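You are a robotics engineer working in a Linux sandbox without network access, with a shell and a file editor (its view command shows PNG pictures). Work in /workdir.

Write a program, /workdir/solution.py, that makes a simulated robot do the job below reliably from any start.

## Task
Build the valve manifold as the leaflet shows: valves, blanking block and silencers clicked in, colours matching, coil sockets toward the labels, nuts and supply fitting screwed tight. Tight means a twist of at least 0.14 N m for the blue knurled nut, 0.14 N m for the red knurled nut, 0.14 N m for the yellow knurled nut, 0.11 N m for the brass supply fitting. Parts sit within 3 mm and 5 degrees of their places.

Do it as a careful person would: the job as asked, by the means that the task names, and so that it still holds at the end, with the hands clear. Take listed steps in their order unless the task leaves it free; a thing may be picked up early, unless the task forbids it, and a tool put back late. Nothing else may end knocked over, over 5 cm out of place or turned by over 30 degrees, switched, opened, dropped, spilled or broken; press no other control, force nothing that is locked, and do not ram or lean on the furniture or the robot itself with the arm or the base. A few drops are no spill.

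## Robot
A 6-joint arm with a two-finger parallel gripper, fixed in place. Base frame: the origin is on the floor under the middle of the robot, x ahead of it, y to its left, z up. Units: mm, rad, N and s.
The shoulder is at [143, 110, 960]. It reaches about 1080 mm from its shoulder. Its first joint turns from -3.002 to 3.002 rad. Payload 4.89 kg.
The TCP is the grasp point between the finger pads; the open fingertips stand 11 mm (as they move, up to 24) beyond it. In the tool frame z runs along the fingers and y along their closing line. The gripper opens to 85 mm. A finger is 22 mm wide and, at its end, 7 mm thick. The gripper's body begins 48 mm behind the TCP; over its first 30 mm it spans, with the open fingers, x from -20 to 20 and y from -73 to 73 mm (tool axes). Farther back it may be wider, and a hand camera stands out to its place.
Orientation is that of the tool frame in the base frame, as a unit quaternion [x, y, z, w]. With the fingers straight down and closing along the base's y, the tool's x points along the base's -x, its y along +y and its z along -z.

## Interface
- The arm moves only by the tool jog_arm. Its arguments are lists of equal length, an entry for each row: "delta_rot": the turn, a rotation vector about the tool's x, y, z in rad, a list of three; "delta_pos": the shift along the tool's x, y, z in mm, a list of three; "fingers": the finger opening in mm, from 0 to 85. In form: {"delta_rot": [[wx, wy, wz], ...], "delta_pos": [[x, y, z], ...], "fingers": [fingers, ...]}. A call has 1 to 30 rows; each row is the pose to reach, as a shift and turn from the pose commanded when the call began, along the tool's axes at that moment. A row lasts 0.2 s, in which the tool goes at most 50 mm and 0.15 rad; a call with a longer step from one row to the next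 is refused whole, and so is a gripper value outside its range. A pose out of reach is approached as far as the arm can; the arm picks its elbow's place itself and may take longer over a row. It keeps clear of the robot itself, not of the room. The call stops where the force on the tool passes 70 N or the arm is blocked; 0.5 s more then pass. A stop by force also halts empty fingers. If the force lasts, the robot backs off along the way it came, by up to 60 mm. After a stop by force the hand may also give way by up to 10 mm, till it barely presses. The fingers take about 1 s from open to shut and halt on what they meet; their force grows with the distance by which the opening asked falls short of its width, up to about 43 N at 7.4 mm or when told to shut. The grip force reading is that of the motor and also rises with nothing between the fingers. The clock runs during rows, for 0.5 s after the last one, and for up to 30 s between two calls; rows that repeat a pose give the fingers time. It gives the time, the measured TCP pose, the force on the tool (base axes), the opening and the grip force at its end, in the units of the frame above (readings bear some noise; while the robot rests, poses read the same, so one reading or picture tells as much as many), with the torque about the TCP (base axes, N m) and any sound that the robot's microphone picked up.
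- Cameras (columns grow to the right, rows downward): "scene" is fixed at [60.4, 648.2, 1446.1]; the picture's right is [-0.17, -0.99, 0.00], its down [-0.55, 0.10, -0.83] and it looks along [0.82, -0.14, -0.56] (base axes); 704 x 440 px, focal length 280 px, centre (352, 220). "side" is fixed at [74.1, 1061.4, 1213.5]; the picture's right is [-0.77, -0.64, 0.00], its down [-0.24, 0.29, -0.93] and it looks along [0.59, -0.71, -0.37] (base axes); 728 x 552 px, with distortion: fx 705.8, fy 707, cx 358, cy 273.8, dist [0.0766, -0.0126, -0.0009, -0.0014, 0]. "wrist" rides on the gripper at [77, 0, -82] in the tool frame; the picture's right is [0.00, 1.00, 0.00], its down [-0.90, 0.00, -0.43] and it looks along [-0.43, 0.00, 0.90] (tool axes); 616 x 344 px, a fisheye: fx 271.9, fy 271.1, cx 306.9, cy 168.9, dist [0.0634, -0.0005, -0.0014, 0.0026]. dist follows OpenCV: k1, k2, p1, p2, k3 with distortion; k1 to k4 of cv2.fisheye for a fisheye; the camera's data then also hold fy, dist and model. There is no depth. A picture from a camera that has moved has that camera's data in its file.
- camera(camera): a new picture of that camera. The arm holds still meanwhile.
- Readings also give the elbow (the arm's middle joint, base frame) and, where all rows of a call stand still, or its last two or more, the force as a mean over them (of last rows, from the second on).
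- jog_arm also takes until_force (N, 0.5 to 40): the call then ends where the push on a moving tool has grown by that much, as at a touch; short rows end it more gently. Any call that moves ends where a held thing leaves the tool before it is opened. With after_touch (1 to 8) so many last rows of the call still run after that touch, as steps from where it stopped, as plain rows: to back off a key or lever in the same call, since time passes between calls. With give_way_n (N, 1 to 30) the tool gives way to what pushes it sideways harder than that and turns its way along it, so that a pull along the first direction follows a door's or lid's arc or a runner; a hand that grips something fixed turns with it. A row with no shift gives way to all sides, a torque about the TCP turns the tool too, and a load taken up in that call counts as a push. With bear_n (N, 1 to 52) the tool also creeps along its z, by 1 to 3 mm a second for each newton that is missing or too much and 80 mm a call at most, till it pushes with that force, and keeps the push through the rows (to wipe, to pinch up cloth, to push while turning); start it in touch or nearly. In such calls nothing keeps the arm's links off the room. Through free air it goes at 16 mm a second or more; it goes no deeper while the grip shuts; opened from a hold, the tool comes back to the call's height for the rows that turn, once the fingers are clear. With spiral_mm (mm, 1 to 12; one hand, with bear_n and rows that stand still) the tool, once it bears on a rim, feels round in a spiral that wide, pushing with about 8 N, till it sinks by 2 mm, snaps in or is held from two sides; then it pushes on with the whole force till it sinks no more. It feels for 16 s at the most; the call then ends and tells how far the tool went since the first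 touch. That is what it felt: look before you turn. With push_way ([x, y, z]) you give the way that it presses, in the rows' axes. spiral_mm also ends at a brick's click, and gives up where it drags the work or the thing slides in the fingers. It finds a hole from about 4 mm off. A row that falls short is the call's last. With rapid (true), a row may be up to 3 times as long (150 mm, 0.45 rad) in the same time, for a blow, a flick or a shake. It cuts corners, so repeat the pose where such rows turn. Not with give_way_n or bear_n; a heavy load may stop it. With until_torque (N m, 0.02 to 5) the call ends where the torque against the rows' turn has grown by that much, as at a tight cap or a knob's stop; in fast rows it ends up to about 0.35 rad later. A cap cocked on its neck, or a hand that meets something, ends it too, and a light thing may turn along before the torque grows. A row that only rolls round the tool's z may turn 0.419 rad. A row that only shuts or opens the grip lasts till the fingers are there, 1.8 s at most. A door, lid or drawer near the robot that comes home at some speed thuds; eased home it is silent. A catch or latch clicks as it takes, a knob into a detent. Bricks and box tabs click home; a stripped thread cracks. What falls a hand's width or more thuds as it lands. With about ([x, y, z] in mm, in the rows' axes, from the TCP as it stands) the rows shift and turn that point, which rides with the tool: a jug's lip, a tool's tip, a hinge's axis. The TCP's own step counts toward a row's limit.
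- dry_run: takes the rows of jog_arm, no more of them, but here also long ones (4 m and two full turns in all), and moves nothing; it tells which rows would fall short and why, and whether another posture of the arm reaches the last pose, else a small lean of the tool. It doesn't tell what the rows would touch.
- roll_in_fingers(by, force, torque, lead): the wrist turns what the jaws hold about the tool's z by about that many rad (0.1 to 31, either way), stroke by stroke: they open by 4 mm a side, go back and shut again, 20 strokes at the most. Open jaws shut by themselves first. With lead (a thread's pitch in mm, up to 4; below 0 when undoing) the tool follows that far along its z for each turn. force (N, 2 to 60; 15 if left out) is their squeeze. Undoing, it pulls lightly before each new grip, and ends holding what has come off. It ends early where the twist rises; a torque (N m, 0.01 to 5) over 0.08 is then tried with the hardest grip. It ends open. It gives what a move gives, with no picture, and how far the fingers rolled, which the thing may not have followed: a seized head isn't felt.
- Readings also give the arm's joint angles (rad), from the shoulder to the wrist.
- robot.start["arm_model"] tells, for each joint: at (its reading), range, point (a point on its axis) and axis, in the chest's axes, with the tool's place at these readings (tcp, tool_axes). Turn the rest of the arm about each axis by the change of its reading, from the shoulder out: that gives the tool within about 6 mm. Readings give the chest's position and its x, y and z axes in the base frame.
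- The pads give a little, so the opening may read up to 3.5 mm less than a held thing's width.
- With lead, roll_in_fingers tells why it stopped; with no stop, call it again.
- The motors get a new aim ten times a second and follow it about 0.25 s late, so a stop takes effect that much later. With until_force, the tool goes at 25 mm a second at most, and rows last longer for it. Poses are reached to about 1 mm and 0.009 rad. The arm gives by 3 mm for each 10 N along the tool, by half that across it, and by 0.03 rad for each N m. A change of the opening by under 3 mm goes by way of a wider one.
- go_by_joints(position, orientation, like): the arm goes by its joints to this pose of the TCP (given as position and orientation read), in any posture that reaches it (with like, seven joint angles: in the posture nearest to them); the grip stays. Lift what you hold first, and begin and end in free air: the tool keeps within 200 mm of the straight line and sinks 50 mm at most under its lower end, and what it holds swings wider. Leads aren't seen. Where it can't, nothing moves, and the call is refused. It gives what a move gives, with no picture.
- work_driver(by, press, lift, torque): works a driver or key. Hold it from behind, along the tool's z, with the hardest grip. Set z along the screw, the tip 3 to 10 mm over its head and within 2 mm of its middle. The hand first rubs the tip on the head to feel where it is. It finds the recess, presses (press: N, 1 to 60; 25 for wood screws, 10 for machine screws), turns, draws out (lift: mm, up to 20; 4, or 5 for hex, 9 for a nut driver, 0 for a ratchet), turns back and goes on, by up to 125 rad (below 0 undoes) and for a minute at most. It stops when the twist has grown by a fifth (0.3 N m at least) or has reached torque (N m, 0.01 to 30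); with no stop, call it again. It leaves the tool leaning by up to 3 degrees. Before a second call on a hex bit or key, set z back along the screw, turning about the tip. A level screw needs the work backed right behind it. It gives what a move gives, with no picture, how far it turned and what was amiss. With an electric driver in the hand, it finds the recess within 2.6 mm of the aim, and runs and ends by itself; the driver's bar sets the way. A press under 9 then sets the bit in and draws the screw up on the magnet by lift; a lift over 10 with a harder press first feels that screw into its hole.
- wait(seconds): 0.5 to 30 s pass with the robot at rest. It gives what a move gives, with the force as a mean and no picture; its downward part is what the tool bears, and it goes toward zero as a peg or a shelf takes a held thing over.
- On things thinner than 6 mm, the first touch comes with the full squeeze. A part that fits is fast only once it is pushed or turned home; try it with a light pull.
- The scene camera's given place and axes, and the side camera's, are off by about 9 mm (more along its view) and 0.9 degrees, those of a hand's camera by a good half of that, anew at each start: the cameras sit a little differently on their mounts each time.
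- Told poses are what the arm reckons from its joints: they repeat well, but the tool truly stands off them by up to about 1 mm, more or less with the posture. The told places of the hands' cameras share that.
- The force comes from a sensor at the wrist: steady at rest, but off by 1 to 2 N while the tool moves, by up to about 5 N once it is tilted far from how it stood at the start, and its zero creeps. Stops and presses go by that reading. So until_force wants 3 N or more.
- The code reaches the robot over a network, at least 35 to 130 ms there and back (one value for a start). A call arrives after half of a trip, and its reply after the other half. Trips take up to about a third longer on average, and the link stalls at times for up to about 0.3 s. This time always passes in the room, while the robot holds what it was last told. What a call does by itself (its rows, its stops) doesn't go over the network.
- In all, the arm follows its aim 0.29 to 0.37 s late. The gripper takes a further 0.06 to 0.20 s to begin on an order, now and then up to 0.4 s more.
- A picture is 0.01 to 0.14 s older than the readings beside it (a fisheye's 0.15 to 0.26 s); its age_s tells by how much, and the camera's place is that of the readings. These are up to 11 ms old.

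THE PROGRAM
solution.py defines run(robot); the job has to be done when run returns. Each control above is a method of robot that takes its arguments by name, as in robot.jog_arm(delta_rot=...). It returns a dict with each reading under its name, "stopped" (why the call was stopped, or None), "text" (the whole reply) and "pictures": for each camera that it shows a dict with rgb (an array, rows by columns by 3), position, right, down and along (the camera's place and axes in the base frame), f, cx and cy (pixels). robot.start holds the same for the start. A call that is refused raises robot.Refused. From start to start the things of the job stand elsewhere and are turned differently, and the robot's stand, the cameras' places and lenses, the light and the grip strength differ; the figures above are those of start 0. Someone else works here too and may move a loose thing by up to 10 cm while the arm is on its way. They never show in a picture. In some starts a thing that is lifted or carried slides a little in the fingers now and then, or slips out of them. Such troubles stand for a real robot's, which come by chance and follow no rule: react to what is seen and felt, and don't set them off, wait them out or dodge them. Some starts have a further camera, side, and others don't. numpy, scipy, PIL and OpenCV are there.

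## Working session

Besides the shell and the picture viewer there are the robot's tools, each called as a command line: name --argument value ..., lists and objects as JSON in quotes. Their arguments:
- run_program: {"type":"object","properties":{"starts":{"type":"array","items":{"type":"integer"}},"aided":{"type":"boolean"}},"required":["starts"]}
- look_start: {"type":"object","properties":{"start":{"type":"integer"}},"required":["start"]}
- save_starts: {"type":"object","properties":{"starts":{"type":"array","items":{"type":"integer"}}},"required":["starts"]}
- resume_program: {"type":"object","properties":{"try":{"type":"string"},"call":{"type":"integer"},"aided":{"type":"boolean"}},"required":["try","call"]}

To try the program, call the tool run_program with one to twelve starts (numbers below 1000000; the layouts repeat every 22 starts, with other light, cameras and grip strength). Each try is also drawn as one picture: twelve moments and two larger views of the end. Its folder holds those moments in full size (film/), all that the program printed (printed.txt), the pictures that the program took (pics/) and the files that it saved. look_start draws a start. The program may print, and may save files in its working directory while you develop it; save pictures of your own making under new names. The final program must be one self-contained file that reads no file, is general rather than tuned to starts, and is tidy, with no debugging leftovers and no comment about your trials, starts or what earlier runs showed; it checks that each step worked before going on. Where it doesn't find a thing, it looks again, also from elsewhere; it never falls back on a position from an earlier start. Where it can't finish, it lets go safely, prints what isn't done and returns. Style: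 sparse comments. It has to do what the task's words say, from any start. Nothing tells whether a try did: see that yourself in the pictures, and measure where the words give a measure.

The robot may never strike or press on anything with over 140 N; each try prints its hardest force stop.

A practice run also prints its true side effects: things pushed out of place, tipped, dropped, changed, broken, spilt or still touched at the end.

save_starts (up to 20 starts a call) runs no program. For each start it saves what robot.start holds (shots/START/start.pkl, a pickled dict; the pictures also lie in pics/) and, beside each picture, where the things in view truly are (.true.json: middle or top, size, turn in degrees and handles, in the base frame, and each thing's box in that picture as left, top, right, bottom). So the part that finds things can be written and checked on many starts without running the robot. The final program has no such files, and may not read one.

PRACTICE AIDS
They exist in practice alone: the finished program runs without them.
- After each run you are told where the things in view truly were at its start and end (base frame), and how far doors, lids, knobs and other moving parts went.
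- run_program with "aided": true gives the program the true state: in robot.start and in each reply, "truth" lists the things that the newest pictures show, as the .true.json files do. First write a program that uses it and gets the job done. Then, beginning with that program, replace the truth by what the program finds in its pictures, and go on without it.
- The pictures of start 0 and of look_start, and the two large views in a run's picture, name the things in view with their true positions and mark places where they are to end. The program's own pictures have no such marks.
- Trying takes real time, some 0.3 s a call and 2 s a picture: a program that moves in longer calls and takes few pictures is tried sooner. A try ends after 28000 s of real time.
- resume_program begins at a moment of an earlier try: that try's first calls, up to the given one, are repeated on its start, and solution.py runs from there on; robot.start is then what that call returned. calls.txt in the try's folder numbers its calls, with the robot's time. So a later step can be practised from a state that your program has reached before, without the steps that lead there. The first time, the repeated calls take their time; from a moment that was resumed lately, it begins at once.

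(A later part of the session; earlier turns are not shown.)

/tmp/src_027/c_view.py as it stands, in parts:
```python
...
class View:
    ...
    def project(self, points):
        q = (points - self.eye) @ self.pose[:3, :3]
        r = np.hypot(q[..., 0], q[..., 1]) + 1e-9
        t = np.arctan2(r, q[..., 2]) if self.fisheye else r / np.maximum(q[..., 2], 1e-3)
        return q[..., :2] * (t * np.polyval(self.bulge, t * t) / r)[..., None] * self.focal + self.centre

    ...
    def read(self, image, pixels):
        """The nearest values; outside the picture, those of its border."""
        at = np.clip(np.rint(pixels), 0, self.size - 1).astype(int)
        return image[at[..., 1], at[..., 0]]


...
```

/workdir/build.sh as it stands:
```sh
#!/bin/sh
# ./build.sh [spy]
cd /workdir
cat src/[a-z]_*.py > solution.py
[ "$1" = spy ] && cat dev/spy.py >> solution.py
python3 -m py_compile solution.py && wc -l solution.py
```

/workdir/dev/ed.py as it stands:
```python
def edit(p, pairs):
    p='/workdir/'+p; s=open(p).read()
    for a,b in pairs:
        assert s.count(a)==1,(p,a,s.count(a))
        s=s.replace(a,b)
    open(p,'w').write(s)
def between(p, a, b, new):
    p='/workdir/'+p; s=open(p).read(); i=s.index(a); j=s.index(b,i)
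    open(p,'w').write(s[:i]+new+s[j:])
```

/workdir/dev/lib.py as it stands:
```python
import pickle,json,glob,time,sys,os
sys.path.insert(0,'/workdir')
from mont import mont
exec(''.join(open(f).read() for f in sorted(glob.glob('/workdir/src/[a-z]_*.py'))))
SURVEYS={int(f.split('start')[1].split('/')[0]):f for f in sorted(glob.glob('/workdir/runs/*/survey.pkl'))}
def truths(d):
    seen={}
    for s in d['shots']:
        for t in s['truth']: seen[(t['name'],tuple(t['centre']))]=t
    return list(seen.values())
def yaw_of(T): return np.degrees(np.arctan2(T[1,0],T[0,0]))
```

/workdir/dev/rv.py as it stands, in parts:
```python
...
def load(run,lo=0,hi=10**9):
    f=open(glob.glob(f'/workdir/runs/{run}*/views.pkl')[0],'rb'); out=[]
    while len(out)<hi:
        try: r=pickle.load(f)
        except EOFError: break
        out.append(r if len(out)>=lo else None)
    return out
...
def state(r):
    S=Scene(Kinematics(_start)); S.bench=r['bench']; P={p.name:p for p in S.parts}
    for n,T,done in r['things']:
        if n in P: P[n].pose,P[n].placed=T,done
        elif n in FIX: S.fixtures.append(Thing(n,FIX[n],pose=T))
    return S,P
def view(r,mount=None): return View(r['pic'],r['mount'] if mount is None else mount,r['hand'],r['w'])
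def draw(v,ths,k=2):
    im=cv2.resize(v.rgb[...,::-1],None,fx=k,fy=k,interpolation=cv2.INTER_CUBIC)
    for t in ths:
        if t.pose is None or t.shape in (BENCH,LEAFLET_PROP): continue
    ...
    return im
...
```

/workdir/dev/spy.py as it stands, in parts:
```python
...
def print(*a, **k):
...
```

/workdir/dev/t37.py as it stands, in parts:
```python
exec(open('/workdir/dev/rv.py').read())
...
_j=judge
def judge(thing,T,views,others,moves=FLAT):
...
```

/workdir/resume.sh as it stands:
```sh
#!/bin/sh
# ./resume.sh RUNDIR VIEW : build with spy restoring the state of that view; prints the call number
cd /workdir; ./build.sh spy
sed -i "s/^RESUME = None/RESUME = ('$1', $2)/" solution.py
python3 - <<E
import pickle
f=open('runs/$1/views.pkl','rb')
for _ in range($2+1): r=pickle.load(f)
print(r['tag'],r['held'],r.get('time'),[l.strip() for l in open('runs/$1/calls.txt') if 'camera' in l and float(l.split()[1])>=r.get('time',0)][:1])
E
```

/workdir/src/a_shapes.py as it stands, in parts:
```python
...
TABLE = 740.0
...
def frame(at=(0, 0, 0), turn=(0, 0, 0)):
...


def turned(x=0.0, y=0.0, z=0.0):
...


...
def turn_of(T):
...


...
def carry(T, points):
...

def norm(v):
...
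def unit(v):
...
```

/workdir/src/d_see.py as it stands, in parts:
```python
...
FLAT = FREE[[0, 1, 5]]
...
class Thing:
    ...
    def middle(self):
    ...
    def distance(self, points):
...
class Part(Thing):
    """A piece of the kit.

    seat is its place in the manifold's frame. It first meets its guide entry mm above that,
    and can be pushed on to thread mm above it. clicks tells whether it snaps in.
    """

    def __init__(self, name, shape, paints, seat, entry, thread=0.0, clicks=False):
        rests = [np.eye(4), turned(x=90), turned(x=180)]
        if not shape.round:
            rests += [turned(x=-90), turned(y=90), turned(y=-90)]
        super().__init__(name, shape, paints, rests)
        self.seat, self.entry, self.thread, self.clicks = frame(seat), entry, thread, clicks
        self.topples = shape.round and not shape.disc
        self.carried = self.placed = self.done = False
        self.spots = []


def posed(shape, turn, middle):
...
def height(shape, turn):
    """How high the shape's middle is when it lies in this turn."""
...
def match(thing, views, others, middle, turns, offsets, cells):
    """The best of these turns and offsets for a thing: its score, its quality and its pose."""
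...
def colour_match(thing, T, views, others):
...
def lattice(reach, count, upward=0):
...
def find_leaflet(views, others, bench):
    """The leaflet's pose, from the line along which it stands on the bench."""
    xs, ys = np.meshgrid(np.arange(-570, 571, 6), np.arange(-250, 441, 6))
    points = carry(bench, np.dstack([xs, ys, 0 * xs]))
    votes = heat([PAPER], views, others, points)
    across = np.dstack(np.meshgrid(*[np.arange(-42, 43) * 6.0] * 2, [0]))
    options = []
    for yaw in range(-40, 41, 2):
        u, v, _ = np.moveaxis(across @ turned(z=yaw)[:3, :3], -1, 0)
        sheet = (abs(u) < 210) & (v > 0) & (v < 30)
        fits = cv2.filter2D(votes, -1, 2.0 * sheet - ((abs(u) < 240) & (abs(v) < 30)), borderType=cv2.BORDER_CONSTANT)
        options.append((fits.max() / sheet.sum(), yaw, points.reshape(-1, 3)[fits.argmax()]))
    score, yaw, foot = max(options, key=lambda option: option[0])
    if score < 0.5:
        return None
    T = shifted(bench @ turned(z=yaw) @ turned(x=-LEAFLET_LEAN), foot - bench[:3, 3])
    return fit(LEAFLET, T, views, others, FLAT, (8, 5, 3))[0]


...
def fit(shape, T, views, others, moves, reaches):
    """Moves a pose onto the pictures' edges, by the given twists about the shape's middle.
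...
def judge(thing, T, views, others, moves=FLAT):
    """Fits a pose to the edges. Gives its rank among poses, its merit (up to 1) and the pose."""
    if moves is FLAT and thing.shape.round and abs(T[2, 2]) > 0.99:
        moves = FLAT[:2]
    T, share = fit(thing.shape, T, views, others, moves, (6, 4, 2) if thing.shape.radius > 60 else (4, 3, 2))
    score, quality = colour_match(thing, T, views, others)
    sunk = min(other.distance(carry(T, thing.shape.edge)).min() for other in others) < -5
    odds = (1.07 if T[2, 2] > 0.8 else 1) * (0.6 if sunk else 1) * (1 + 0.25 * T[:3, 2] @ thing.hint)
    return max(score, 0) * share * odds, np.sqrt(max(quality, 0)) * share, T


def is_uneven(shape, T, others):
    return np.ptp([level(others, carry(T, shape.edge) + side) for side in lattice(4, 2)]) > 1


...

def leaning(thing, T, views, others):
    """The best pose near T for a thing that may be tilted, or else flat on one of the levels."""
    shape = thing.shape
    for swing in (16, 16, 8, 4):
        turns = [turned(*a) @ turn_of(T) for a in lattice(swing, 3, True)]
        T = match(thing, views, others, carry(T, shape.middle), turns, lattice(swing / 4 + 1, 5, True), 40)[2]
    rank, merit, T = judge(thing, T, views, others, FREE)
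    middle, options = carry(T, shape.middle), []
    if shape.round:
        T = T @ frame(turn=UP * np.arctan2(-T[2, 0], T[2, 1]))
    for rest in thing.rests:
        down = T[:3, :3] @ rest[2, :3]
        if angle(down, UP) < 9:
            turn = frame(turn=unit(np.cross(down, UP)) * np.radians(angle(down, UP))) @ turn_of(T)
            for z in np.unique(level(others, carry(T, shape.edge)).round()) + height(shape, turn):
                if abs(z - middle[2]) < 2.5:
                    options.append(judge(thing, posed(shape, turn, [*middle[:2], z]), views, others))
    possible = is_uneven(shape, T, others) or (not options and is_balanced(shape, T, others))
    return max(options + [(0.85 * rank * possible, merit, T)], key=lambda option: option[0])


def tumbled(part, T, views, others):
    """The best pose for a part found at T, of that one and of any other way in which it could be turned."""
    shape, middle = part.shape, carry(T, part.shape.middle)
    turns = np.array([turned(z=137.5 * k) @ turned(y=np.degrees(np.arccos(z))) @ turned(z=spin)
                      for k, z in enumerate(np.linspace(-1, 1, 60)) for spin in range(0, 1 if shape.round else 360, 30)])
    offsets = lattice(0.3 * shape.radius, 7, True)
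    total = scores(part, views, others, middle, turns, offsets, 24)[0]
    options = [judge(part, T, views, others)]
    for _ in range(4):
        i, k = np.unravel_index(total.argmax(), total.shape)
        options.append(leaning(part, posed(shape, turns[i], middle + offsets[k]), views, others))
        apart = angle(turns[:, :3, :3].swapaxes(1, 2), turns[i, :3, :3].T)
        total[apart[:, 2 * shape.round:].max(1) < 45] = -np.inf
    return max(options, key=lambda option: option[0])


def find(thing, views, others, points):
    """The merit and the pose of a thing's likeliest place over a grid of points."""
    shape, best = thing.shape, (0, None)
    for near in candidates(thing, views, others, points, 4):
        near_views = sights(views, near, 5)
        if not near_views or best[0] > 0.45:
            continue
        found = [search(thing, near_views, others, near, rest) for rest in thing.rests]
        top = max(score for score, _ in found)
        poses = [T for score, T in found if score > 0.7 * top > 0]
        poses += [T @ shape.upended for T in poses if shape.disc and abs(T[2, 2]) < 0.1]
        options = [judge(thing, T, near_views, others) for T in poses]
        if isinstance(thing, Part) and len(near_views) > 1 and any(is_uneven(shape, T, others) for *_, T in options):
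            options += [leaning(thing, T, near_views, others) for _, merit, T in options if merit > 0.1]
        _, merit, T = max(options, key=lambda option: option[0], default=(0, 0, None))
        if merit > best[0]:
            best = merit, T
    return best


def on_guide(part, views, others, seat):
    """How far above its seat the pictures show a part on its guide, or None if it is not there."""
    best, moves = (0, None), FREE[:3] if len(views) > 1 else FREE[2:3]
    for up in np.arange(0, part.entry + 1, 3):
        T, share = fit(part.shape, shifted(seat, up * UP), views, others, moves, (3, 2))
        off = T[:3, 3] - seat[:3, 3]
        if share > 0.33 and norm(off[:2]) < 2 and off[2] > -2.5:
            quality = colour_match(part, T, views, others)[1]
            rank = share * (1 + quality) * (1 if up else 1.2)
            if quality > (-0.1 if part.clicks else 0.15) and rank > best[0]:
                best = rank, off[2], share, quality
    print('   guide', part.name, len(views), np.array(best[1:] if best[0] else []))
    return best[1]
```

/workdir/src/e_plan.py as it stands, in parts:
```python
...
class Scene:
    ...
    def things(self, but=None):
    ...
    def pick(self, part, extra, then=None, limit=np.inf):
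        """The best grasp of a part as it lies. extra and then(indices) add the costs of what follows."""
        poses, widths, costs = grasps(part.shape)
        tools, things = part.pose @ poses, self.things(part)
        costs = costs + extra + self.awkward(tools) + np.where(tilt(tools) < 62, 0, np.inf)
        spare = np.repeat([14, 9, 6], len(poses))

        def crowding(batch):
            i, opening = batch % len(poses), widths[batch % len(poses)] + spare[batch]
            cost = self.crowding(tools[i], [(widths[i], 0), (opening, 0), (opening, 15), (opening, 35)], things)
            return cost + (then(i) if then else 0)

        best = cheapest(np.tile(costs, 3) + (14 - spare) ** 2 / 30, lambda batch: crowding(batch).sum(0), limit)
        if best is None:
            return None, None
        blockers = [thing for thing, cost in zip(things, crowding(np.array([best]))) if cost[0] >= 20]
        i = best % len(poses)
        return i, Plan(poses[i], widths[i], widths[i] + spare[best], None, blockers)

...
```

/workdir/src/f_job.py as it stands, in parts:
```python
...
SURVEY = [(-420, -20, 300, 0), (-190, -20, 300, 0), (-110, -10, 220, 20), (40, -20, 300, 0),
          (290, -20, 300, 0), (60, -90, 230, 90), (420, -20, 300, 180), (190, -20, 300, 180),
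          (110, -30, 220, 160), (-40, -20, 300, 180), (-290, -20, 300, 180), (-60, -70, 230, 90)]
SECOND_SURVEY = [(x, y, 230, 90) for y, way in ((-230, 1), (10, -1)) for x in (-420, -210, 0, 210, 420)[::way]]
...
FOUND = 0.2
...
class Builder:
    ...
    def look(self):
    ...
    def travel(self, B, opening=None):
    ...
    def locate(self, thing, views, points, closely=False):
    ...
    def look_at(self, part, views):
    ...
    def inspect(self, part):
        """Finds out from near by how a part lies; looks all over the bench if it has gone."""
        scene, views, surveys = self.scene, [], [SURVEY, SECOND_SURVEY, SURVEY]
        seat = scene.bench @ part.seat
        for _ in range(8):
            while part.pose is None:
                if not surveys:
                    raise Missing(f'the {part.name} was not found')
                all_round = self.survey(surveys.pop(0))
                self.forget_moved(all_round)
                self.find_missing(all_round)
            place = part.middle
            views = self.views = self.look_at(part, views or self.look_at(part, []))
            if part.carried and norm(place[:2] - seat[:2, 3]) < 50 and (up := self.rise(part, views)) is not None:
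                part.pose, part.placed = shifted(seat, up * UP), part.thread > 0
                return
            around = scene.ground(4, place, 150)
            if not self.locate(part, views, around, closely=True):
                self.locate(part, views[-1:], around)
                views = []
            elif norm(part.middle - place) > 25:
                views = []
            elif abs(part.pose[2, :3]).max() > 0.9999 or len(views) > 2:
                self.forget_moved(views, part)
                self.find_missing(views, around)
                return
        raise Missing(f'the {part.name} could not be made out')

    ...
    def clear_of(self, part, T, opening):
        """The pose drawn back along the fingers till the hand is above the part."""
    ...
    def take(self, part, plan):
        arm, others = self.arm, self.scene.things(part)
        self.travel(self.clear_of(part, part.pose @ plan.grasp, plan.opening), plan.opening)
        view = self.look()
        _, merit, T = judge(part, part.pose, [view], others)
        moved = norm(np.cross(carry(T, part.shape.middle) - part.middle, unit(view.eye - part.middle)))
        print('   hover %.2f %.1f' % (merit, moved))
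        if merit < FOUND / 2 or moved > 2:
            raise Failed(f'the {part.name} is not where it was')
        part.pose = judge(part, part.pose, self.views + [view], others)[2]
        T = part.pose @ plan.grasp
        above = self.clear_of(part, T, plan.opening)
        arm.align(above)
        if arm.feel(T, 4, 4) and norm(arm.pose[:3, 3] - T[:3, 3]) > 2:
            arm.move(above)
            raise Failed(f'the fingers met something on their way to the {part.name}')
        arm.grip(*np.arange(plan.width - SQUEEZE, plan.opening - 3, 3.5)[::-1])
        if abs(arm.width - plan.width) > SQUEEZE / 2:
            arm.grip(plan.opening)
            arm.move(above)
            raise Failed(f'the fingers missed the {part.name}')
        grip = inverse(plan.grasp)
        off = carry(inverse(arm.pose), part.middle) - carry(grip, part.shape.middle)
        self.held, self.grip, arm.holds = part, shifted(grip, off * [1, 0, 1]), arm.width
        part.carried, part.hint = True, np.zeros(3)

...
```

View /workdir/v/a.png

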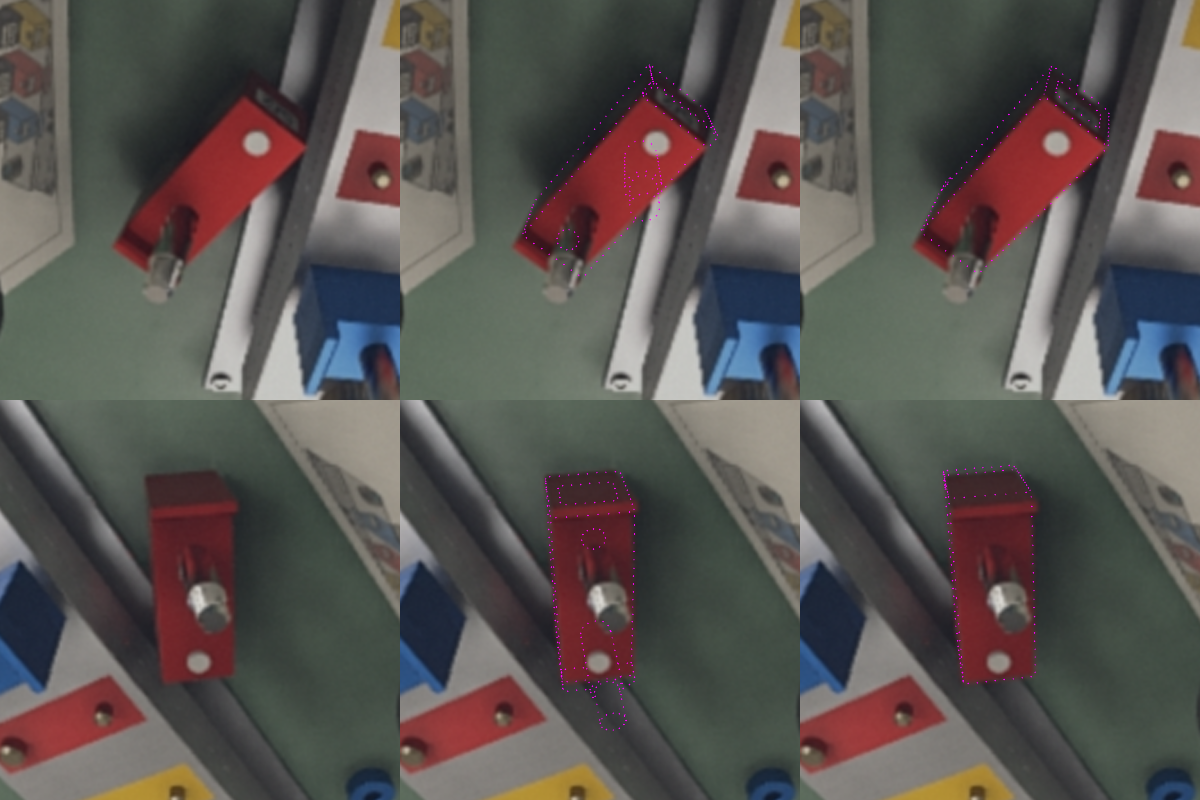

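```bash
cd /workdir && export OMP_NUM_THREADS=1 OPENBLAS_NUM_THREADS=1; python3 - <<'E'
exec(open('dev/ed.py').read())
edit('src/d_see.py',[
("""    sunk = min(other.distance(carry(T, thing.shape.edge)).min() for other in others) < -5
    odds = (1.07 if T[2, 2] > 0.8 else 1) * (0.6 if sunk else 1) * (1 + 0.25 * T[:3, 2] @ thing.hint)
""","""    points = carry(T, thing.shape.edge)
    odds = (1.07 if T[2, 2] > 0.8 else 1) * (1 + 0.25 * T[:3, 2] @ thing.hint)
    if min(other.distance(points).min() for other in others) < -5:
        odds *= 0.6 if points[:, 2].min() > TABLE - 8 else 0.2
"""),
('''    """The best pose near T for a thing that may be tilted, or else flat on one of the levels."""
    shape = thing.shape
    for swing in (16, 16, 8, 4):
        turns = [turned(*a) @ turn_of(T) for a in lattice(swing, 3, True)]
        T = match(thing, views, others, carry(T, shape.middle), turns, lattice(swing / 4 + 1, 5, True), 40)[2]
''','''    """The best pose near T for a thing that may be tilted, or else flat on one of the levels."""
    shape = thing.shape
    for swing in swings:
        turns = [turned(*a) @ turn_of(T) for a in lattice(swing, 3, True)]
        T = match(thing, views, others, carry(T, shape.middle), turns, lattice(swing / 4 + 1, 5, True), 40)[2]
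'''),
("def leaning(thing, T, views, others):","def leaning(thing, T, views, others, swings=(16, 16, 8, 4)):"),
("""    options = [judge(part, T, views, others)]
    for _ in range(4):
""","""    total[np.array([[height(shape, turn)] for turn in turns]) > middle[2] + offsets[:, 2] - TABLE + 10] = -np.inf
    options = [judge(part, T, views, others)]
    for _ in range(4):
"""),
("""        total[apart[:, 2 * shape.round:].max(1) < 45] = -np.inf
""","""        total[apart[:, 2 * shape.round:].max(1) < 45] = -np.inf
    T = best_of(options)[2]
    for axis in np.eye(3)[:1 if shape.round else 3]:
        flipped = posed(shape, turn_of(T) @ frame(turn=np.pi * axis), carry(T, shape.middle))
        options.append(leaning(part, flipped, views, others, (4,)))
"""),
("def is_uneven(",'''def best_of(options):
    return max(options, key=lambda option: option[0], default=(0, 0, None))


def is_uneven('''),
("    return max(options + [(0.85 * rank * possible, merit, T)], key=lambda option: option[0])","    return best_of(options + [(0.85 * rank * possible, merit, T)])"),
("""        options.append(leaning(part, flipped, views, others, (4,)))
    return max(options, key=lambda option: option[0])""","""        options.append(leaning(part, flipped, views, others, (4,)))
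    return best_of(options)"""),
("max(options, key=lambda option: option[0], default=(0, 0, None))\n        if merit","best_of(options)\n        if merit"),
("    score, yaw, foot = max(options, key=lambda option: option[0])","    score, yaw, foot = best_of(options)"),
])
E
python3 dev/t37.py | tail -12
(timeout 560 python3 dev/t24.py 027_start6 027_start0 027_start13 024_start19 027_start4 028_start3 > /tmp/a1.txt & timeout 560 python3 dev/t24.py 027_start41 027_start16 024_start11 024_start15 024_start2 024_start10 > /tmp/a2.txt; wait); cat /tmp/a1.txt /tmp/a2.txt
```

```text
  judge False rank 0.014 merit 0.18 [-22.5   8.5 -13.2] 69 -28 sunk -6.2
tumbled
  judge True rank 0.029 merit 0.23 [-3.5 -3.7  0. ] 9 152 sunk -2.9
  judge False rank 0.021 merit 0.25 [-20.2   7.3 -14.2] 85 -72 sunk -10.5
  judge True rank 0.018 merit 0.21 [-19.7   7.8 -17. ] 90 108 sunk -10.1
  judge False rank 0.003 merit 0.13 [  3.7  -8.1 -35.2] 139 -25 sunk -14.8
  judge False rank 0.019 merit 0.23 [-20.7   7.3 -18.7] 86 -140 sunk -15.0
  judge False rank 0.011 merit 0.43 [ -6.2   0.4 -37.2] 173 152 sunk -8.5
  judge False rank 0.009 merit 0.36 [ -6.9  -0.6 -38.4] 173 152 sunk -8.1
  judge False rank 0.010 merit 0.39 [ -6.1   0.8 -36.2] 173 -28 sunk -9.7
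  judge False rank 0.056 merit 0.38 [-1.2 -1.5  2.1] 9 -28 sunk -0.6
  judge True rank 0.031 merit 0.22 [-2.5 -0.5  3. ] 0 -28 sunk 0.0
027_start6 63 coil for the blue valve true tilt 11 | 0.56 err 1.0 tilt 13 | 0.55 err 1.0 tilt 13  cpu 0.7
027_start6 72 coil for the red valve true tilt 20 | 0.40 err 2.2 tilt 21 | 0.41 err 2.2 tilt 21  cpu 1.1
027_start6 76 coil for the red valve true tilt 16 | 0.39 err 3.4 tilt 0 | 0.38 err 3.4 tilt 0  cpu 1.2
027_start13 53 coil for the blue valve true tilt 17 | 0.43 err 1.4 tilt 15 | 0.44 err 1.4 tilt 15  cpu 1.0
024_start19 77 red nut true tilt 47 | 0.50 err 0.8 tilt 46 | 0.45 err 0.9 tilt 46  cpu 0.5
024_start19 84 red nut true tilt 47 | 0.53 err 0.8 tilt 46 | 0.48 err 0.9 tilt 46  cpu 0.5
027_start41 29 red valve true tilt 9 | 0.40 err 1.1 tilt 8 | 0.40 err 1.1 tilt 8  cpu 0.8
027_start41 89 red nut true tilt 47 | 0.55 err 1.3 tilt 46 | 0.50 err 1.3 tilt 46  cpu 0.7
027_start16 29 red valve true tilt 9 | 0.23 err 5.2 tilt 9 | 0.38 err 2.9 tilt 9  cpu 1.3
024_start11 29 red valve true tilt 87 | 0.41 err 1.7 tilt 90 | 0.50 err 1.9 tilt 86  cpu 1.3
024_start11 70 coil for the blue valve true tilt 48 | 0.25 err 7.1 tilt 180 | 0.51 err 1.3 tilt 46  cpu 0.8
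024_start15 38 rear silencer true tilt 91 | 0.60 err 1.8 tilt 90 | 0.61 err 1.8 tilt 90  cpu 0.8
024_start15 42 rear silencer true tilt 91 | 0.57 err 1.9 tilt 90 | 0.57 err 1.9 tilt 90  cpu 0.6
```

```bash
cd /workdir && sed -i 's/others, (4,)))/others, (8, 4)))/' src/d_see.py && ./resume.sh 027_start0 39 && cat dev/flip.py >> solution.py && echo "FLIP = ['blanking block', 'coil for the red valve', 'yellow nut', 'coil for the yellow valve']" >> solution.py
```

```text
1765 solution.py
inspect None 501.1 ['161 501.2 s camera']
```

resume_program --try "027_start0" --call 161 --aided true

```text
start 0: the program ran to its end; ended at 2230 s after 552 calls; force stops 0; side effects: none; picture: runs/029_start0/film.png
truly, at the start (base frame, mm): black solenoid coil middle [534.0, 353.0, 754.0], turned 130.0 degrees; black solenoid coil middle [487.0, 65.0, 754.0], turned 133.0 degrees; black solenoid coil middle [537.0, 246.0, 754.0], turned 55.0 degrees; blue air valve middle [774.0, 331.0, 775.0], turned -49.0 degrees; blue knurled nut middle [557.0, -76.0, 746.0], turned -44.0 degrees; red air valve middle [637.0, 762.0, 772.0], turned -15.0 degrees; red knurled nut middle [889.0, 26.0, 746.0], turned 107.0 degrees; yellow air valve middle [482.0, 528.0, 772.0], turned 135.0 degrees; yellow knurled nut middle [477.0, 348.0, 746.0], turned -41.0 degrees; grey blanking block middle [529.0, 424.0, 749.0], turned 93.0 degrees; bronze silencer middle [609.0, 120.0, 761.0], turned 2.0 degrees; bronze silencer middle [519.0, -123.0, 761.0], turned 69.0 degrees; brass supply fitting middle [571.0, 299.0, 754.0], turned -106.0 degrees; white fitting block middle [555.0, 95.0, 749.0], turned -90.0 degrees; cream coil tray middle [690.0, 45.0, 745.0],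 turned -90.0 degrees
truly, at the end (base frame, mm): black solenoid coil middle [702.0, 407.0, 816.0], turned -91.0 degrees; black solenoid coil middle [702.0, 311.0, 816.0], turned -90.0 degrees; black solenoid coil middle [702.0, 359.0, 816.0], turned -91.0 degrees; blue air valve middle [695.0, 407.0, 808.0], turned -91.0 degrees; blue knurled nut middle [707.0, 407.0, 836.0], turned -21.0 degrees; red air valve middle [695.0, 359.0, 808.0], turned -91.0 degrees; red knurled nut middle [707.0, 359.0, 836.0], turned 121.0 degrees; yellow air valve middle [695.0, 311.0, 808.0], turned -91.0 degrees; yellow knurled nut middle [707.0, 311.0, 836.0], turned -75.0 degrees; grey blanking block middle [695.0, 263.0, 785.0], turned -90.0 degrees; bronze silencer middle [715.0, 213.0, 785.0], turned 7.0 degrees; bronze silencer middle [675.0, 213.0, 785.0], turned 94.0 degrees; brass supply fitting middle [695.0, 459.0, 783.0], turned -109.0 degrees; cream coil tray middle [690.0, 45.0, 745.0], turned -90.0 degrees; white fitting block middle [555.0, 95.0, 749.0], turned -90.0 degrees; leaflet middle [956.0, 326.0, 873.0], turned -97.0 degrees
v14 Trying flip again the coil for the red valve is not where it was
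v17 Trying flip again the coil for the red valve is not where it was
v20 Trying flip again the coil for the red valve is not where it was
v23 Trying flip again the coil for the red valve is not where it was
v112 The manifold is built.
```

```bash
cd /workdir && grep -v "guide\|home\|deck\|held" runs/029_start0/log.txt | cut -c1-150
```

```text
[v2 t508] blanking block: [529.  424.7 749. ] yaw 93.3 tilt 0.0 TRUE-est [-0.  -0.7 -0. ] yaw 93.0 tilt 0 cpu 1.7
   hover 0.32 0.4
   took [529.  424.8 749. ] yaw 93.3 tilt 0.0 TRUE-est [-0.  -0.8 -0. ] yaw 93.0 tilt 0 23.9
[v5 t553] blanking block: [554.6 441.  772. ] yaw -30.3 tilt 90.0 TRUE-est [-0.6 -1.  -0. ] yaw -30.0 tilt 90 cpu 1.4
   hover 0.56 1.0
   took [554.6 440.9 772. ] yaw -30.6 tilt 90.0 TRUE-est [-0.6 -0.9 -0. ] yaw -30.0 tilt 90 23.9
[v8 t600] blanking block: [855.1 -78.9 749. ] yaw 59.9 tilt 180.0 TRUE-est [-0.1 -1.1 -0. ] yaw -120.0 tilt 180 cpu 1.3
FLIPPED blanking block
[v10 t611] coil for the red valve: [533.2 249.8 754. ] yaw 54.9 tilt 0.0 TRUE-est [-0.3 -0.9 -0. ] yaw 55.0 tilt 0 cpu 1.5
   hover 0.65 0.6
   took [533.3 249.7 754. ] yaw 55.2 tilt 0.0 TRUE-est [-0.4 -0.8 -0. ] yaw 55.0 tilt 0 23.9
[v13 t656] coil for the red valve: [555.  260.8 765. ] yaw -89.9 tilt 90.0 TRUE-est [-1.  -0.8  0. ] yaw -90.0 tilt 90 cpu 1.4
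   hover 0.00 0.8
Trying flip again the coil for the red valve is not where it was
[v16 t671] coil for the red valve: [555.2 260.8 765. ] yaw -90.0 tilt 90.0 TRUE-est [-1.2 -0.8  0. ] yaw -90.0 tilt 90 cpu 1.6
   hover 0.00 0.8
Trying flip again the coil for the red valve is not where it was
[v19 t687] coil for the red valve: [555.3 260.9 765. ] yaw -89.8 tilt 90.0 TRUE-est [-1.3 -0.9  0. ] yaw -90.0 tilt 90 cpu 1.6
   hover 0.00 0.9
Trying flip again the coil for the red valve is not where it was
[v22 t702] coil for the red valve: [555.1 260.9 765. ] yaw -89.6 tilt 90.0 TRUE-est [-1.1 -0.9 -0. ] yaw -90.0 tilt 90 cpu 1.4
   hover 0.00 0.6
Trying flip again the coil for the red valve is not where it was
FLIPPED coil for the red valve
[v25 t717] coil for the yellow valve: [484.2  62.  754.1] yaw 133.9 tilt 0.0 TRUE-est [-0.8 -0.5 -0.1] yaw 133.0 tilt 0 cpu 1.6
   hover 0.49 0.8
   took [484.2  61.9 754.1] yaw 133.9 tilt 0.0 TRUE-est [-0.8 -0.3 -0.1] yaw 133.0 tilt 0 40.0
[v28 t764] coil for the yellow valve: [695.3  60.3 756. ] yaw 28.9 tilt 90.0 TRUE-est [-0.7 -0.9  0. ] yaw -73.0 tilt 90 cpu 1.6
   hover 0.47 0.4
   took [695.1  60.3 756. ] yaw 28.8 tilt 90.0 TRUE-est [-0.5 -0.9  0. ] yaw -73.0 tilt 90 40.0
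[v31 t800] coil for the yellow valve: [ 696.2 -119.8  754.1] yaw -89.8 tilt 180.0 TRUE-est [-1.2 -1.2 -0.1] yaw -90.0 tilt 180 cpu 1.6
FLIPPED coil for the yellow valve
[v33 t812] yellow nut: [477.4 348.4 748.2] yaw -0.7 tilt 0.0 TRUE-est [-0.4 -0.4 -0.1] yaw -41.0 tilt 0 cpu 1.1
   hover 0.53 0.3
   took [477.4 348.2 748.2] yaw -0.7 tilt 0.0 TRUE-est [-0.4 -0.2 -0.1] yaw -41.0 tilt 0 21.6
[v36 t851] yellow nut: [573.7 443.5 751. ] yaw -60.9 tilt 90.0 TRUE-est [-0.6 -0.6 -0. ] yaw -60.0 tilt 90 cpu 1.1
   hover 0.51 0.4
   took [573.6 443.5 751. ] yaw -61.6 tilt 90.0 TRUE-est [-0.5 -0.6 -0. ] yaw -60.0 tilt 90 12.1
[v39 t890] yellow nut: [695.   57.5 755. ] yaw -93.4 tilt 90.0 TRUE-est [-0.2 -0.4 -0. ] yaw -90.0 tilt 90 cpu 1.1
   hover 0.37 0.4
   took [695.1  57.4 755. ] yaw -92.7 tilt 90.0 TRUE-est [-0.3 -0.3 -0. ] yaw -90.0 tilt 90 12.1
[v42 t925] yellow nut: [815.6  60.5 751. ] yaw -90.4 tilt 90.0 TRUE-est [-0.8 -0.5 -0. ] yaw -90.0 tilt 90 cpu 1.2
   hover 0.50 0.5
   took [815.6  60.6 751. ] yaw -91.3 tilt 90.0 TRUE-est [-0.8 -0.6 -0. ] yaw -90.0 tilt 90 12.1
[v45 t959] yellow nut: [795.5 240.3 751. ] yaw -61.2 tilt 90.0 TRUE-est [-0.4 -0.3 -0. ] yaw -60.0 tilt 90 cpu 1.3
   hover 0.41 0.4
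   took [795.6 240.4 751. ] yaw -60.6 tilt 90.0 TRUE-est [-0.4 -0.4 -0. ] yaw -60.0 tilt 90 12.1
FLIPPED yellow nut
[v48 t1002] blanking block: [855.3 -79.1 749.1] yaw -120.0 tilt 180.0 TRUE-est [-0.3 -0.9 -0.1] yaw -120.0 tilt 180 cpu 1.4
   fit None cpu 0.0
   move ('tilt 45', ([16.,  0., -7.]), 64.0, 78.0, ([704.,  41., 756.]), 'tilt 45', []) cpu 0.2
   hover 0.52 0.5
   took [855.3 -79.  749.1] yaw -120.0 tilt 180.0 TRUE-est [-0.3 -1.  -0.1] yaw -120.0 tilt 180 64.1
[v51 t1039] blanking block: [695.5  40.9 756. ] yaw -117.6 tilt 90.0 TRUE-est [-0.5 -0.9 -0. ] yaw 0.0 tilt 90 cpu 1.5
   fit None cpu 0.0
   move ('tilt 45', ([23.,  0., 23.]), 64.0, 78.0, ([855., -79., 740.]), 'tilt 45', []) cpu 0.3
   hover 0.57 0.2
   took [695.6  41.  756. ] yaw -117.6 tilt 90.0 TRUE-est [-0.6 -1.  -0. ] yaw 0.0 tilt 90 64.1
[v54 t1080] blanking block: [855.4 -79.  749. ] yaw -90.1 tilt 0.0 TRUE-est [-0.4 -1.   0. ] yaw -90.0 tilt 0 cpu 1.4
   fit ('tilt 0', ([ -0., -14.,  31.]), 24.0, 38.0, ([695., 264., 776.]), 'tilt 0', []) cpu 0.4
   hover 0.45 0.3
   took [855.5 -79.  749. ] yaw -90.1 tilt 0.0 TRUE-est [-0.5 -1.   0. ] yaw -90.0 tilt 0 23.9
   press 5 [-0.1 -0.2  0.2] ['snap'] True
[v59 t1115] rear silencer: [609.8 120.5 768.8] yaw -109.9 tilt 0.0 TRUE-est [-0.8 -0.5 -0. ] yaw 2.0 tilt 0 cpu 1.2
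   fit ('tilt 0', ([ 0., -0., 48.]), 15.0, 29.0, ([715., 214., 764.]), 'tilt 0', []) cpu 1.2
   hover 0.51 0.2
   took [609.8 120.6 768.8] yaw -109.9 tilt 0.0 TRUE-est [-0.8 -0.6 -0. ] yaw 2.0 tilt 0 14.8
   press 5 [ 0.1  0.  -0. ] ['snap'] True
[v64 t1155] front silencer: [ 519.1 -121.7  768.8] yaw -174.9 tilt 0.0 TRUE-est [-0.1 -1.3 -0. ] yaw 69.0 tilt 0 cpu 1.0
   fit ('tilt 0', ([ 0., -0., 48.]), 15.0, 29.0, ([675., 214., 764.]), 'tilt 0', []) cpu 0.2
   hover 0.52 0.1
   took [ 519.2 -121.7  768.8] yaw -174.9 tilt 0.0 TRUE-est [-0.2 -1.3 -0. ] yaw 69.0 tilt 0 14.8
   press 5 [ 0.1 -0.4  0.3] ['snap'] True
[v69 t1195] coil for the blue valve: [530.1 350.3 754. ] yaw 130.2 tilt 0.0 TRUE-est [ 0.1 -0.5 -0. ] yaw 130.0 tilt 0 cpu 1.6
   fit ('tilt 0', ([-0., -0., 34.]), 24.0, 38.0, ([707., 408., 802.]), 'tilt 0', []) cpu 0.2
   hover 0.60 0.3
   took [530.1 350.4 754. ] yaw 130.4 tilt 0.0 TRUE-est [ 0.1 -0.6 -0. ] yaw 130.0 tilt 0 23.9
   press 5 [0.2 0.  0.3] [] True
[v74 t1244] coil for the red valve: [555.2 260.9 765. ] yaw -89.7 tilt 90.0 TRUE-est [-1.2 -0.9 -0. ] yaw -90.0 tilt 90 cpu 1.5
   fit None cpu 0.0
   move ('tilt 45', ([ 0., 13., 27.]), 24.0, 38.0, ([535., 401., 740.]), 'tilt 45', []) cpu 0.2
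   hover 0.51 0.3
   took [555.2 261.  765. ] yaw -89.9 tilt 90.0 TRUE-est [-1.2 -1.  -0. ] yaw -90.0 tilt 90 23.9
[v77 t1278] coil for the red valve: [535.3 400.8 754.1] yaw -60.8 tilt 0.0 TRUE-est [ 0.  -0.4 -0.1] yaw -60.0 tilt 0 cpu 1.7
   fit ('tilt 0', ([-0., -0., 34.]), 24.0, 38.0, ([707., 360., 802.]), 'tilt 0', []) cpu 0.2
   hover 0.64 0.3
   took [535.3 400.9 754.1] yaw -60.7 tilt 0.0 TRUE-est [ 0.  -0.4 -0.1] yaw -60.0 tilt 0 23.9
   press 5 [ 0.  -0.1  0.1] [] True
[v82 t1318] coil for the yellow valve: [ 696.  -119.8  754.1] yaw -89.7 tilt 180.0 TRUE-est [-1.  -1.2 -0.1] yaw -90.0 tilt 180 cpu 1.6
   fit None cpu 0.0
   move ('tilt 45', ([ 0., 17., -3.]), 24.0, 38.0, ([548., 408., 765.]), 'tilt 45', []) cpu 0.1
   hover 0.68 0.1
   took [ 696.  -119.8  754.1] yaw -89.7 tilt 180.0 TRUE-est [-1.  -1.2 -0.1] yaw -90.0 tilt 180 23.9
[v85 t1363] coil for the yellow valve: [535.2 400.8 765. ] yaw -59.8 tilt 90.0 TRUE-est [-0.2 -0.8  0. ] yaw -60.0 tilt 90 cpu 1.5
   fit None cpu 0.0
   move ('tilt 45', ([ 0., 13., 27.]), 24.0, 38.0, ([535., 261., 740.]), 'tilt 45', []) cpu 0.2
   hover 0.56 0.7
   took [535.2 400.9 765. ] yaw -59.8 tilt 90.0 TRUE-est [-0.2 -0.9  0. ] yaw -60.0 tilt 90 23.9
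[v88 t1399] coil for the yellow valve: [535.1 261.2 754.1] yaw -120.1 tilt 0.0 TRUE-est [ 0.2 -0.7 -0.1] yaw -120.0 tilt 0 cpu 1.7
   fit ('tilt 0', ([-0., -0., 34.]), 24.0, 38.0, ([707., 312., 802.]), 'tilt 0', []) cpu 0.3
   hover 0.72 0.5
   took [535.4 261.2 754.1] yaw -120.2 tilt 0.0 TRUE-est [-0.1 -0.7 -0.1] yaw -120.0 tilt 0 23.9
   press 5 [-0.1 -0.4  0. ] [] True
[v93 t1440] blue nut: [557.4 -74.9 748.2] yaw 0.0 tilt 0.0 TRUE-est [-0.4 -1.1 -0.1] yaw -44.0 tilt 0 cpu 1.0
   fit ('tilt 0', ([-0.,  0., 29.]), 22.0, 36.0, ([707., 408., 830.]), 'tilt 0', []) cpu 0.7
   hover 0.66 0.2
   took [557.3 -74.9 748.2] yaw 0.0 tilt 0.0 TRUE-est [-0.3 -1.1 -0.1] yaw -44.0 tilt 0 21.2
   press 5 [-0.  -0.5  0.9] [] True
   roll 18.151 None [707.3 406.6 861.7] pop
   roll 15.708 None [707.7 407.5 858.9] snap
   roll 3.962 the twist at the wrist rose to the torque asked for [707.6 407.2 858. ] None
[v98 t1669] red nut: [888.9  26.6 748.2] yaw 127.6 tilt 0.0 TRUE-est [ 0.1 -0.6 -0.1] yaw 107.0 tilt 0 cpu 1.2
   fit ('tilt 0', ([ 0.,  0., 29.]), 22.0, 36.0, ([707., 360., 830.]), 'tilt 0', []) cpu 0.8
   hover 0.55 0.4
   took [888.8  26.8 748.2] yaw 127.6 tilt 0.0 TRUE-est [ 0.2 -0.8 -0.1] yaw 107.0 tilt 0 22.0
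   press 5 [ 0.3 -0.4  1.1] [] True
   roll 15.708 None [708.1 359.4 861.5] None
   roll 0.489 the twist at the wrist rose to the torque asked for [707.8 359.3 857.7] snap
[v103 t1906] yellow nut: [595.6 320.2 751. ] yaw -61.1 tilt 90.0 TRUE-est [-0.5 -0.3 -0. ] yaw -60.0 tilt 90 cpu 1.3
   fit None cpu 0.0
   move ('tilt 45', ([ 0., 15., 24.]), 22.0, 36.0, ([555., 321., 743.]), 'tilt 45', []) cpu 0.8
   hover 0.49 0.2
   took [595.6 320.3 751. ] yaw -61.0 tilt 90.0 TRUE-est [-0.5 -0.3 -0. ] yaw -60.0 tilt 90 21.2
[v106 t1943] yellow nut: [554.8 320.2 748.2] yaw 0.0 tilt 0.0 TRUE-est [-0.8 -1.2 -0.1] yaw -75.0 tilt 0 cpu 1.2
   fit ('tilt 0', ([-0., -0., 29.]), 22.0, 36.0, ([707., 312., 830.]), 'tilt 0', []) cpu 0.2
   hover 0.56 0.2
   took [554.8 320.1 748.2] yaw 0.0 tilt 0.0 TRUE-est [-0.8 -1.1 -0.1] yaw -75.0 tilt 0 22.0
   press 5 [ 0.5 -0.8  1. ] [] True
   roll 15.708 None [707.1 311.4 862. ] None
   roll 9.896 the twist at the wrist rose to the torque asked for [707.4 311.4 858.3] snap
The manifold is built.
```

```bash
cd /workdir && export OMP_NUM_THREADS=1 OPENBLAS_NUM_THREADS=1; cat > dev/t38.py <<'E'
exec(open('/workdir/dev/rv.py').read())
R=load('029_start0',10,16)
S,P=state(R[13]); part=P['coil for the red valve']; v=view(R[13]); others=S.things(part)
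T,share=fit(part.shape,part.pose,[v],others,FLAT,(4,3,2)); print(share,colour_match(part,T,[v],others),v.read(v.colours,v.project(part.middle)+lattice(6,3)[:,:2]))
cv2.imwrite('v/a.png',draw(v,[part],2))
E
python3 dev/t38.py
```

```text
0.7067742565822198 (-0.09987051731622146, -0.4776884977490388) [[ 0.12  0.14 -0.16]
 [ 0.11  0.12 -0.12]
 [ 0.11  0.12 -0.07]
 [ 0.12  0.13 -0.16]
 [ 0.11  0.13 -0.11]
 [ 0.11  0.13 -0.07]
 [ 0.12  0.14 -0.15]
 [ 0.11  0.12 -0.1 ]
 [ 0.12  0.13 -0.08]]
```

View /workdir/v/a.png

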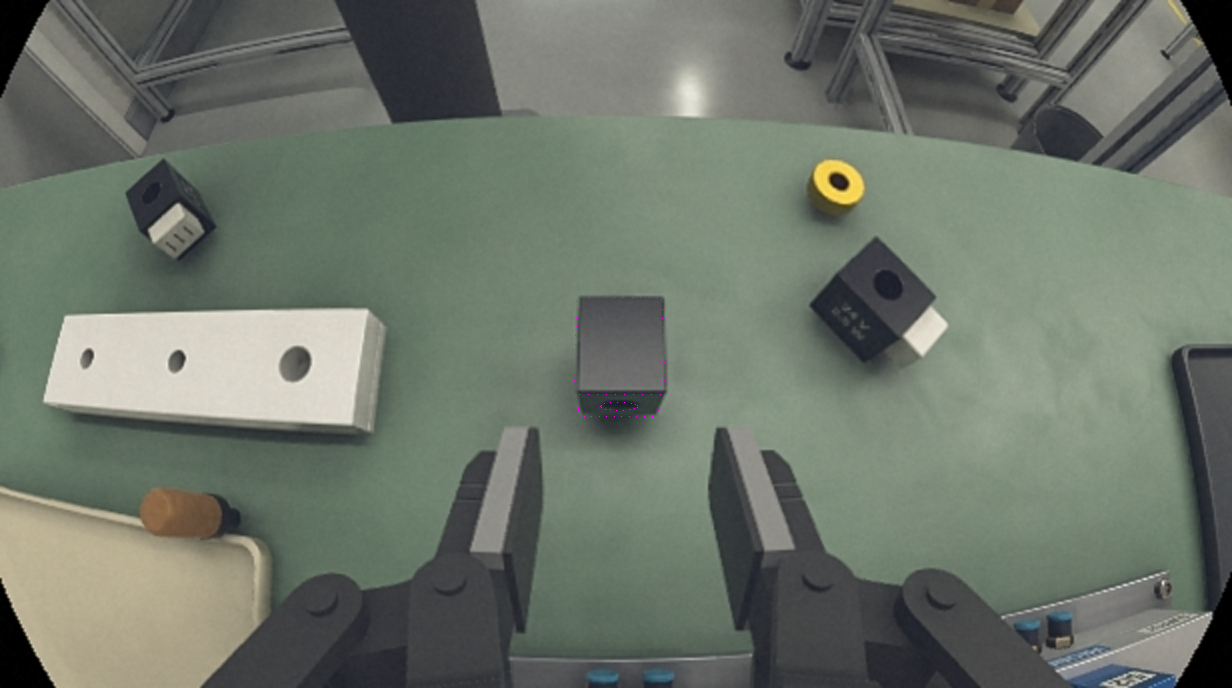

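```bash
cd /workdir && export OMP_NUM_THREADS=1 OPENBLAS_NUM_THREADS=1; python3 - <<'E'
exec(open('dev/ed.py').read())
edit('src/d_see.py',[
("        self.spots = []\n","        self.spots, self.grabs = [], []\n"),
("    and can be pushed on to thread mm above it. clicks tells whether it snaps in.\n","    and can be pushed on to thread mm above it. clicks tells whether it snaps in.\n    spots and grabs are where it was put and how it was reached for; a retry prefers others.\n"),
("def on_guide(",'''def is_unmoved(part, view, others):
    """Whether a view shows a part where it is thought to be. A clear outline does, even under glare."""
    T, share = fit(part.shape, part.pose, [view], others, FLAT, (4, 3, 2))
    moved = norm(np.cross(carry(T, part.shape.middle) - part.middle, unit(view.eye - part.middle)))
    print('   hover %.2f %.2f %.1f' % (share, colour_match(part, T, [view], others)[1], moved))
    return moved < 2 and (share > 0.5 or share * np.sqrt(max(colour_match(part, T, [view], others)[1], 0)) > 0.1)


def on_guide('''),
])
edit('src/e_plan.py',[
("        spare = np.repeat([14, 9, 6], len(poses))\n","""        for grab in part.grabs:
            alike = (tools[:, :3, :3] * grab[:3, :3]).sum((1, 2)) > 2.8
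            costs += 2 * (alike & (norm(tools[:, :3, 3] - grab[:3, 3]) < 25))
        spare = np.repeat([14, 9, 6], len(poses))
"""),
])
edit('src/f_job.py',[
("""        scene, views, surveys = self.scene, [], [SURVEY, SECOND_SURVEY, SURVEY]
""","""        scene, taken, stale, surveys = self.scene, [], 0, [SURVEY, SECOND_SURVEY, SURVEY]
"""),
("""            views = self.views = self.look_at(part, views or self.look_at(part, []))
""","""            taken = self.look_at(part, taken if taken[stale:] else self.look_at(part, taken))
            views = self.views = taken[stale:]
"""),
("""                self.locate(part, views[-1:], around)
                views = []
            elif norm(part.middle - place) > 25:
                views = []
""","""                self.locate(part, views[-1:], around)
                stale = len(taken)
            elif norm(part.middle - place) > 25:
                stale = len(taken)
"""),
("""        self.travel(self.clear_of(part, part.pose @ plan.grasp, plan.opening), plan.opening)
        view = self.look()
        _, merit, T = judge(part, part.pose, [view], others)
        moved = norm(np.cross(carry(T, part.shape.middle) - part.middle, unit(view.eye - part.middle)))
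        print('   hover %.2f %.1f' % (merit, moved))
        if merit < FOUND / 2 or moved > 2:
""","""        part.grabs.append(part.pose @ plan.grasp)
        self.travel(self.clear_of(part, part.grabs[-1], plan.opening), plan.opening)
        view = self.look()
        if not is_unmoved(part, view, others):
"""),
])
E
./build.sh spy
```

```text
1776 solution.py
```

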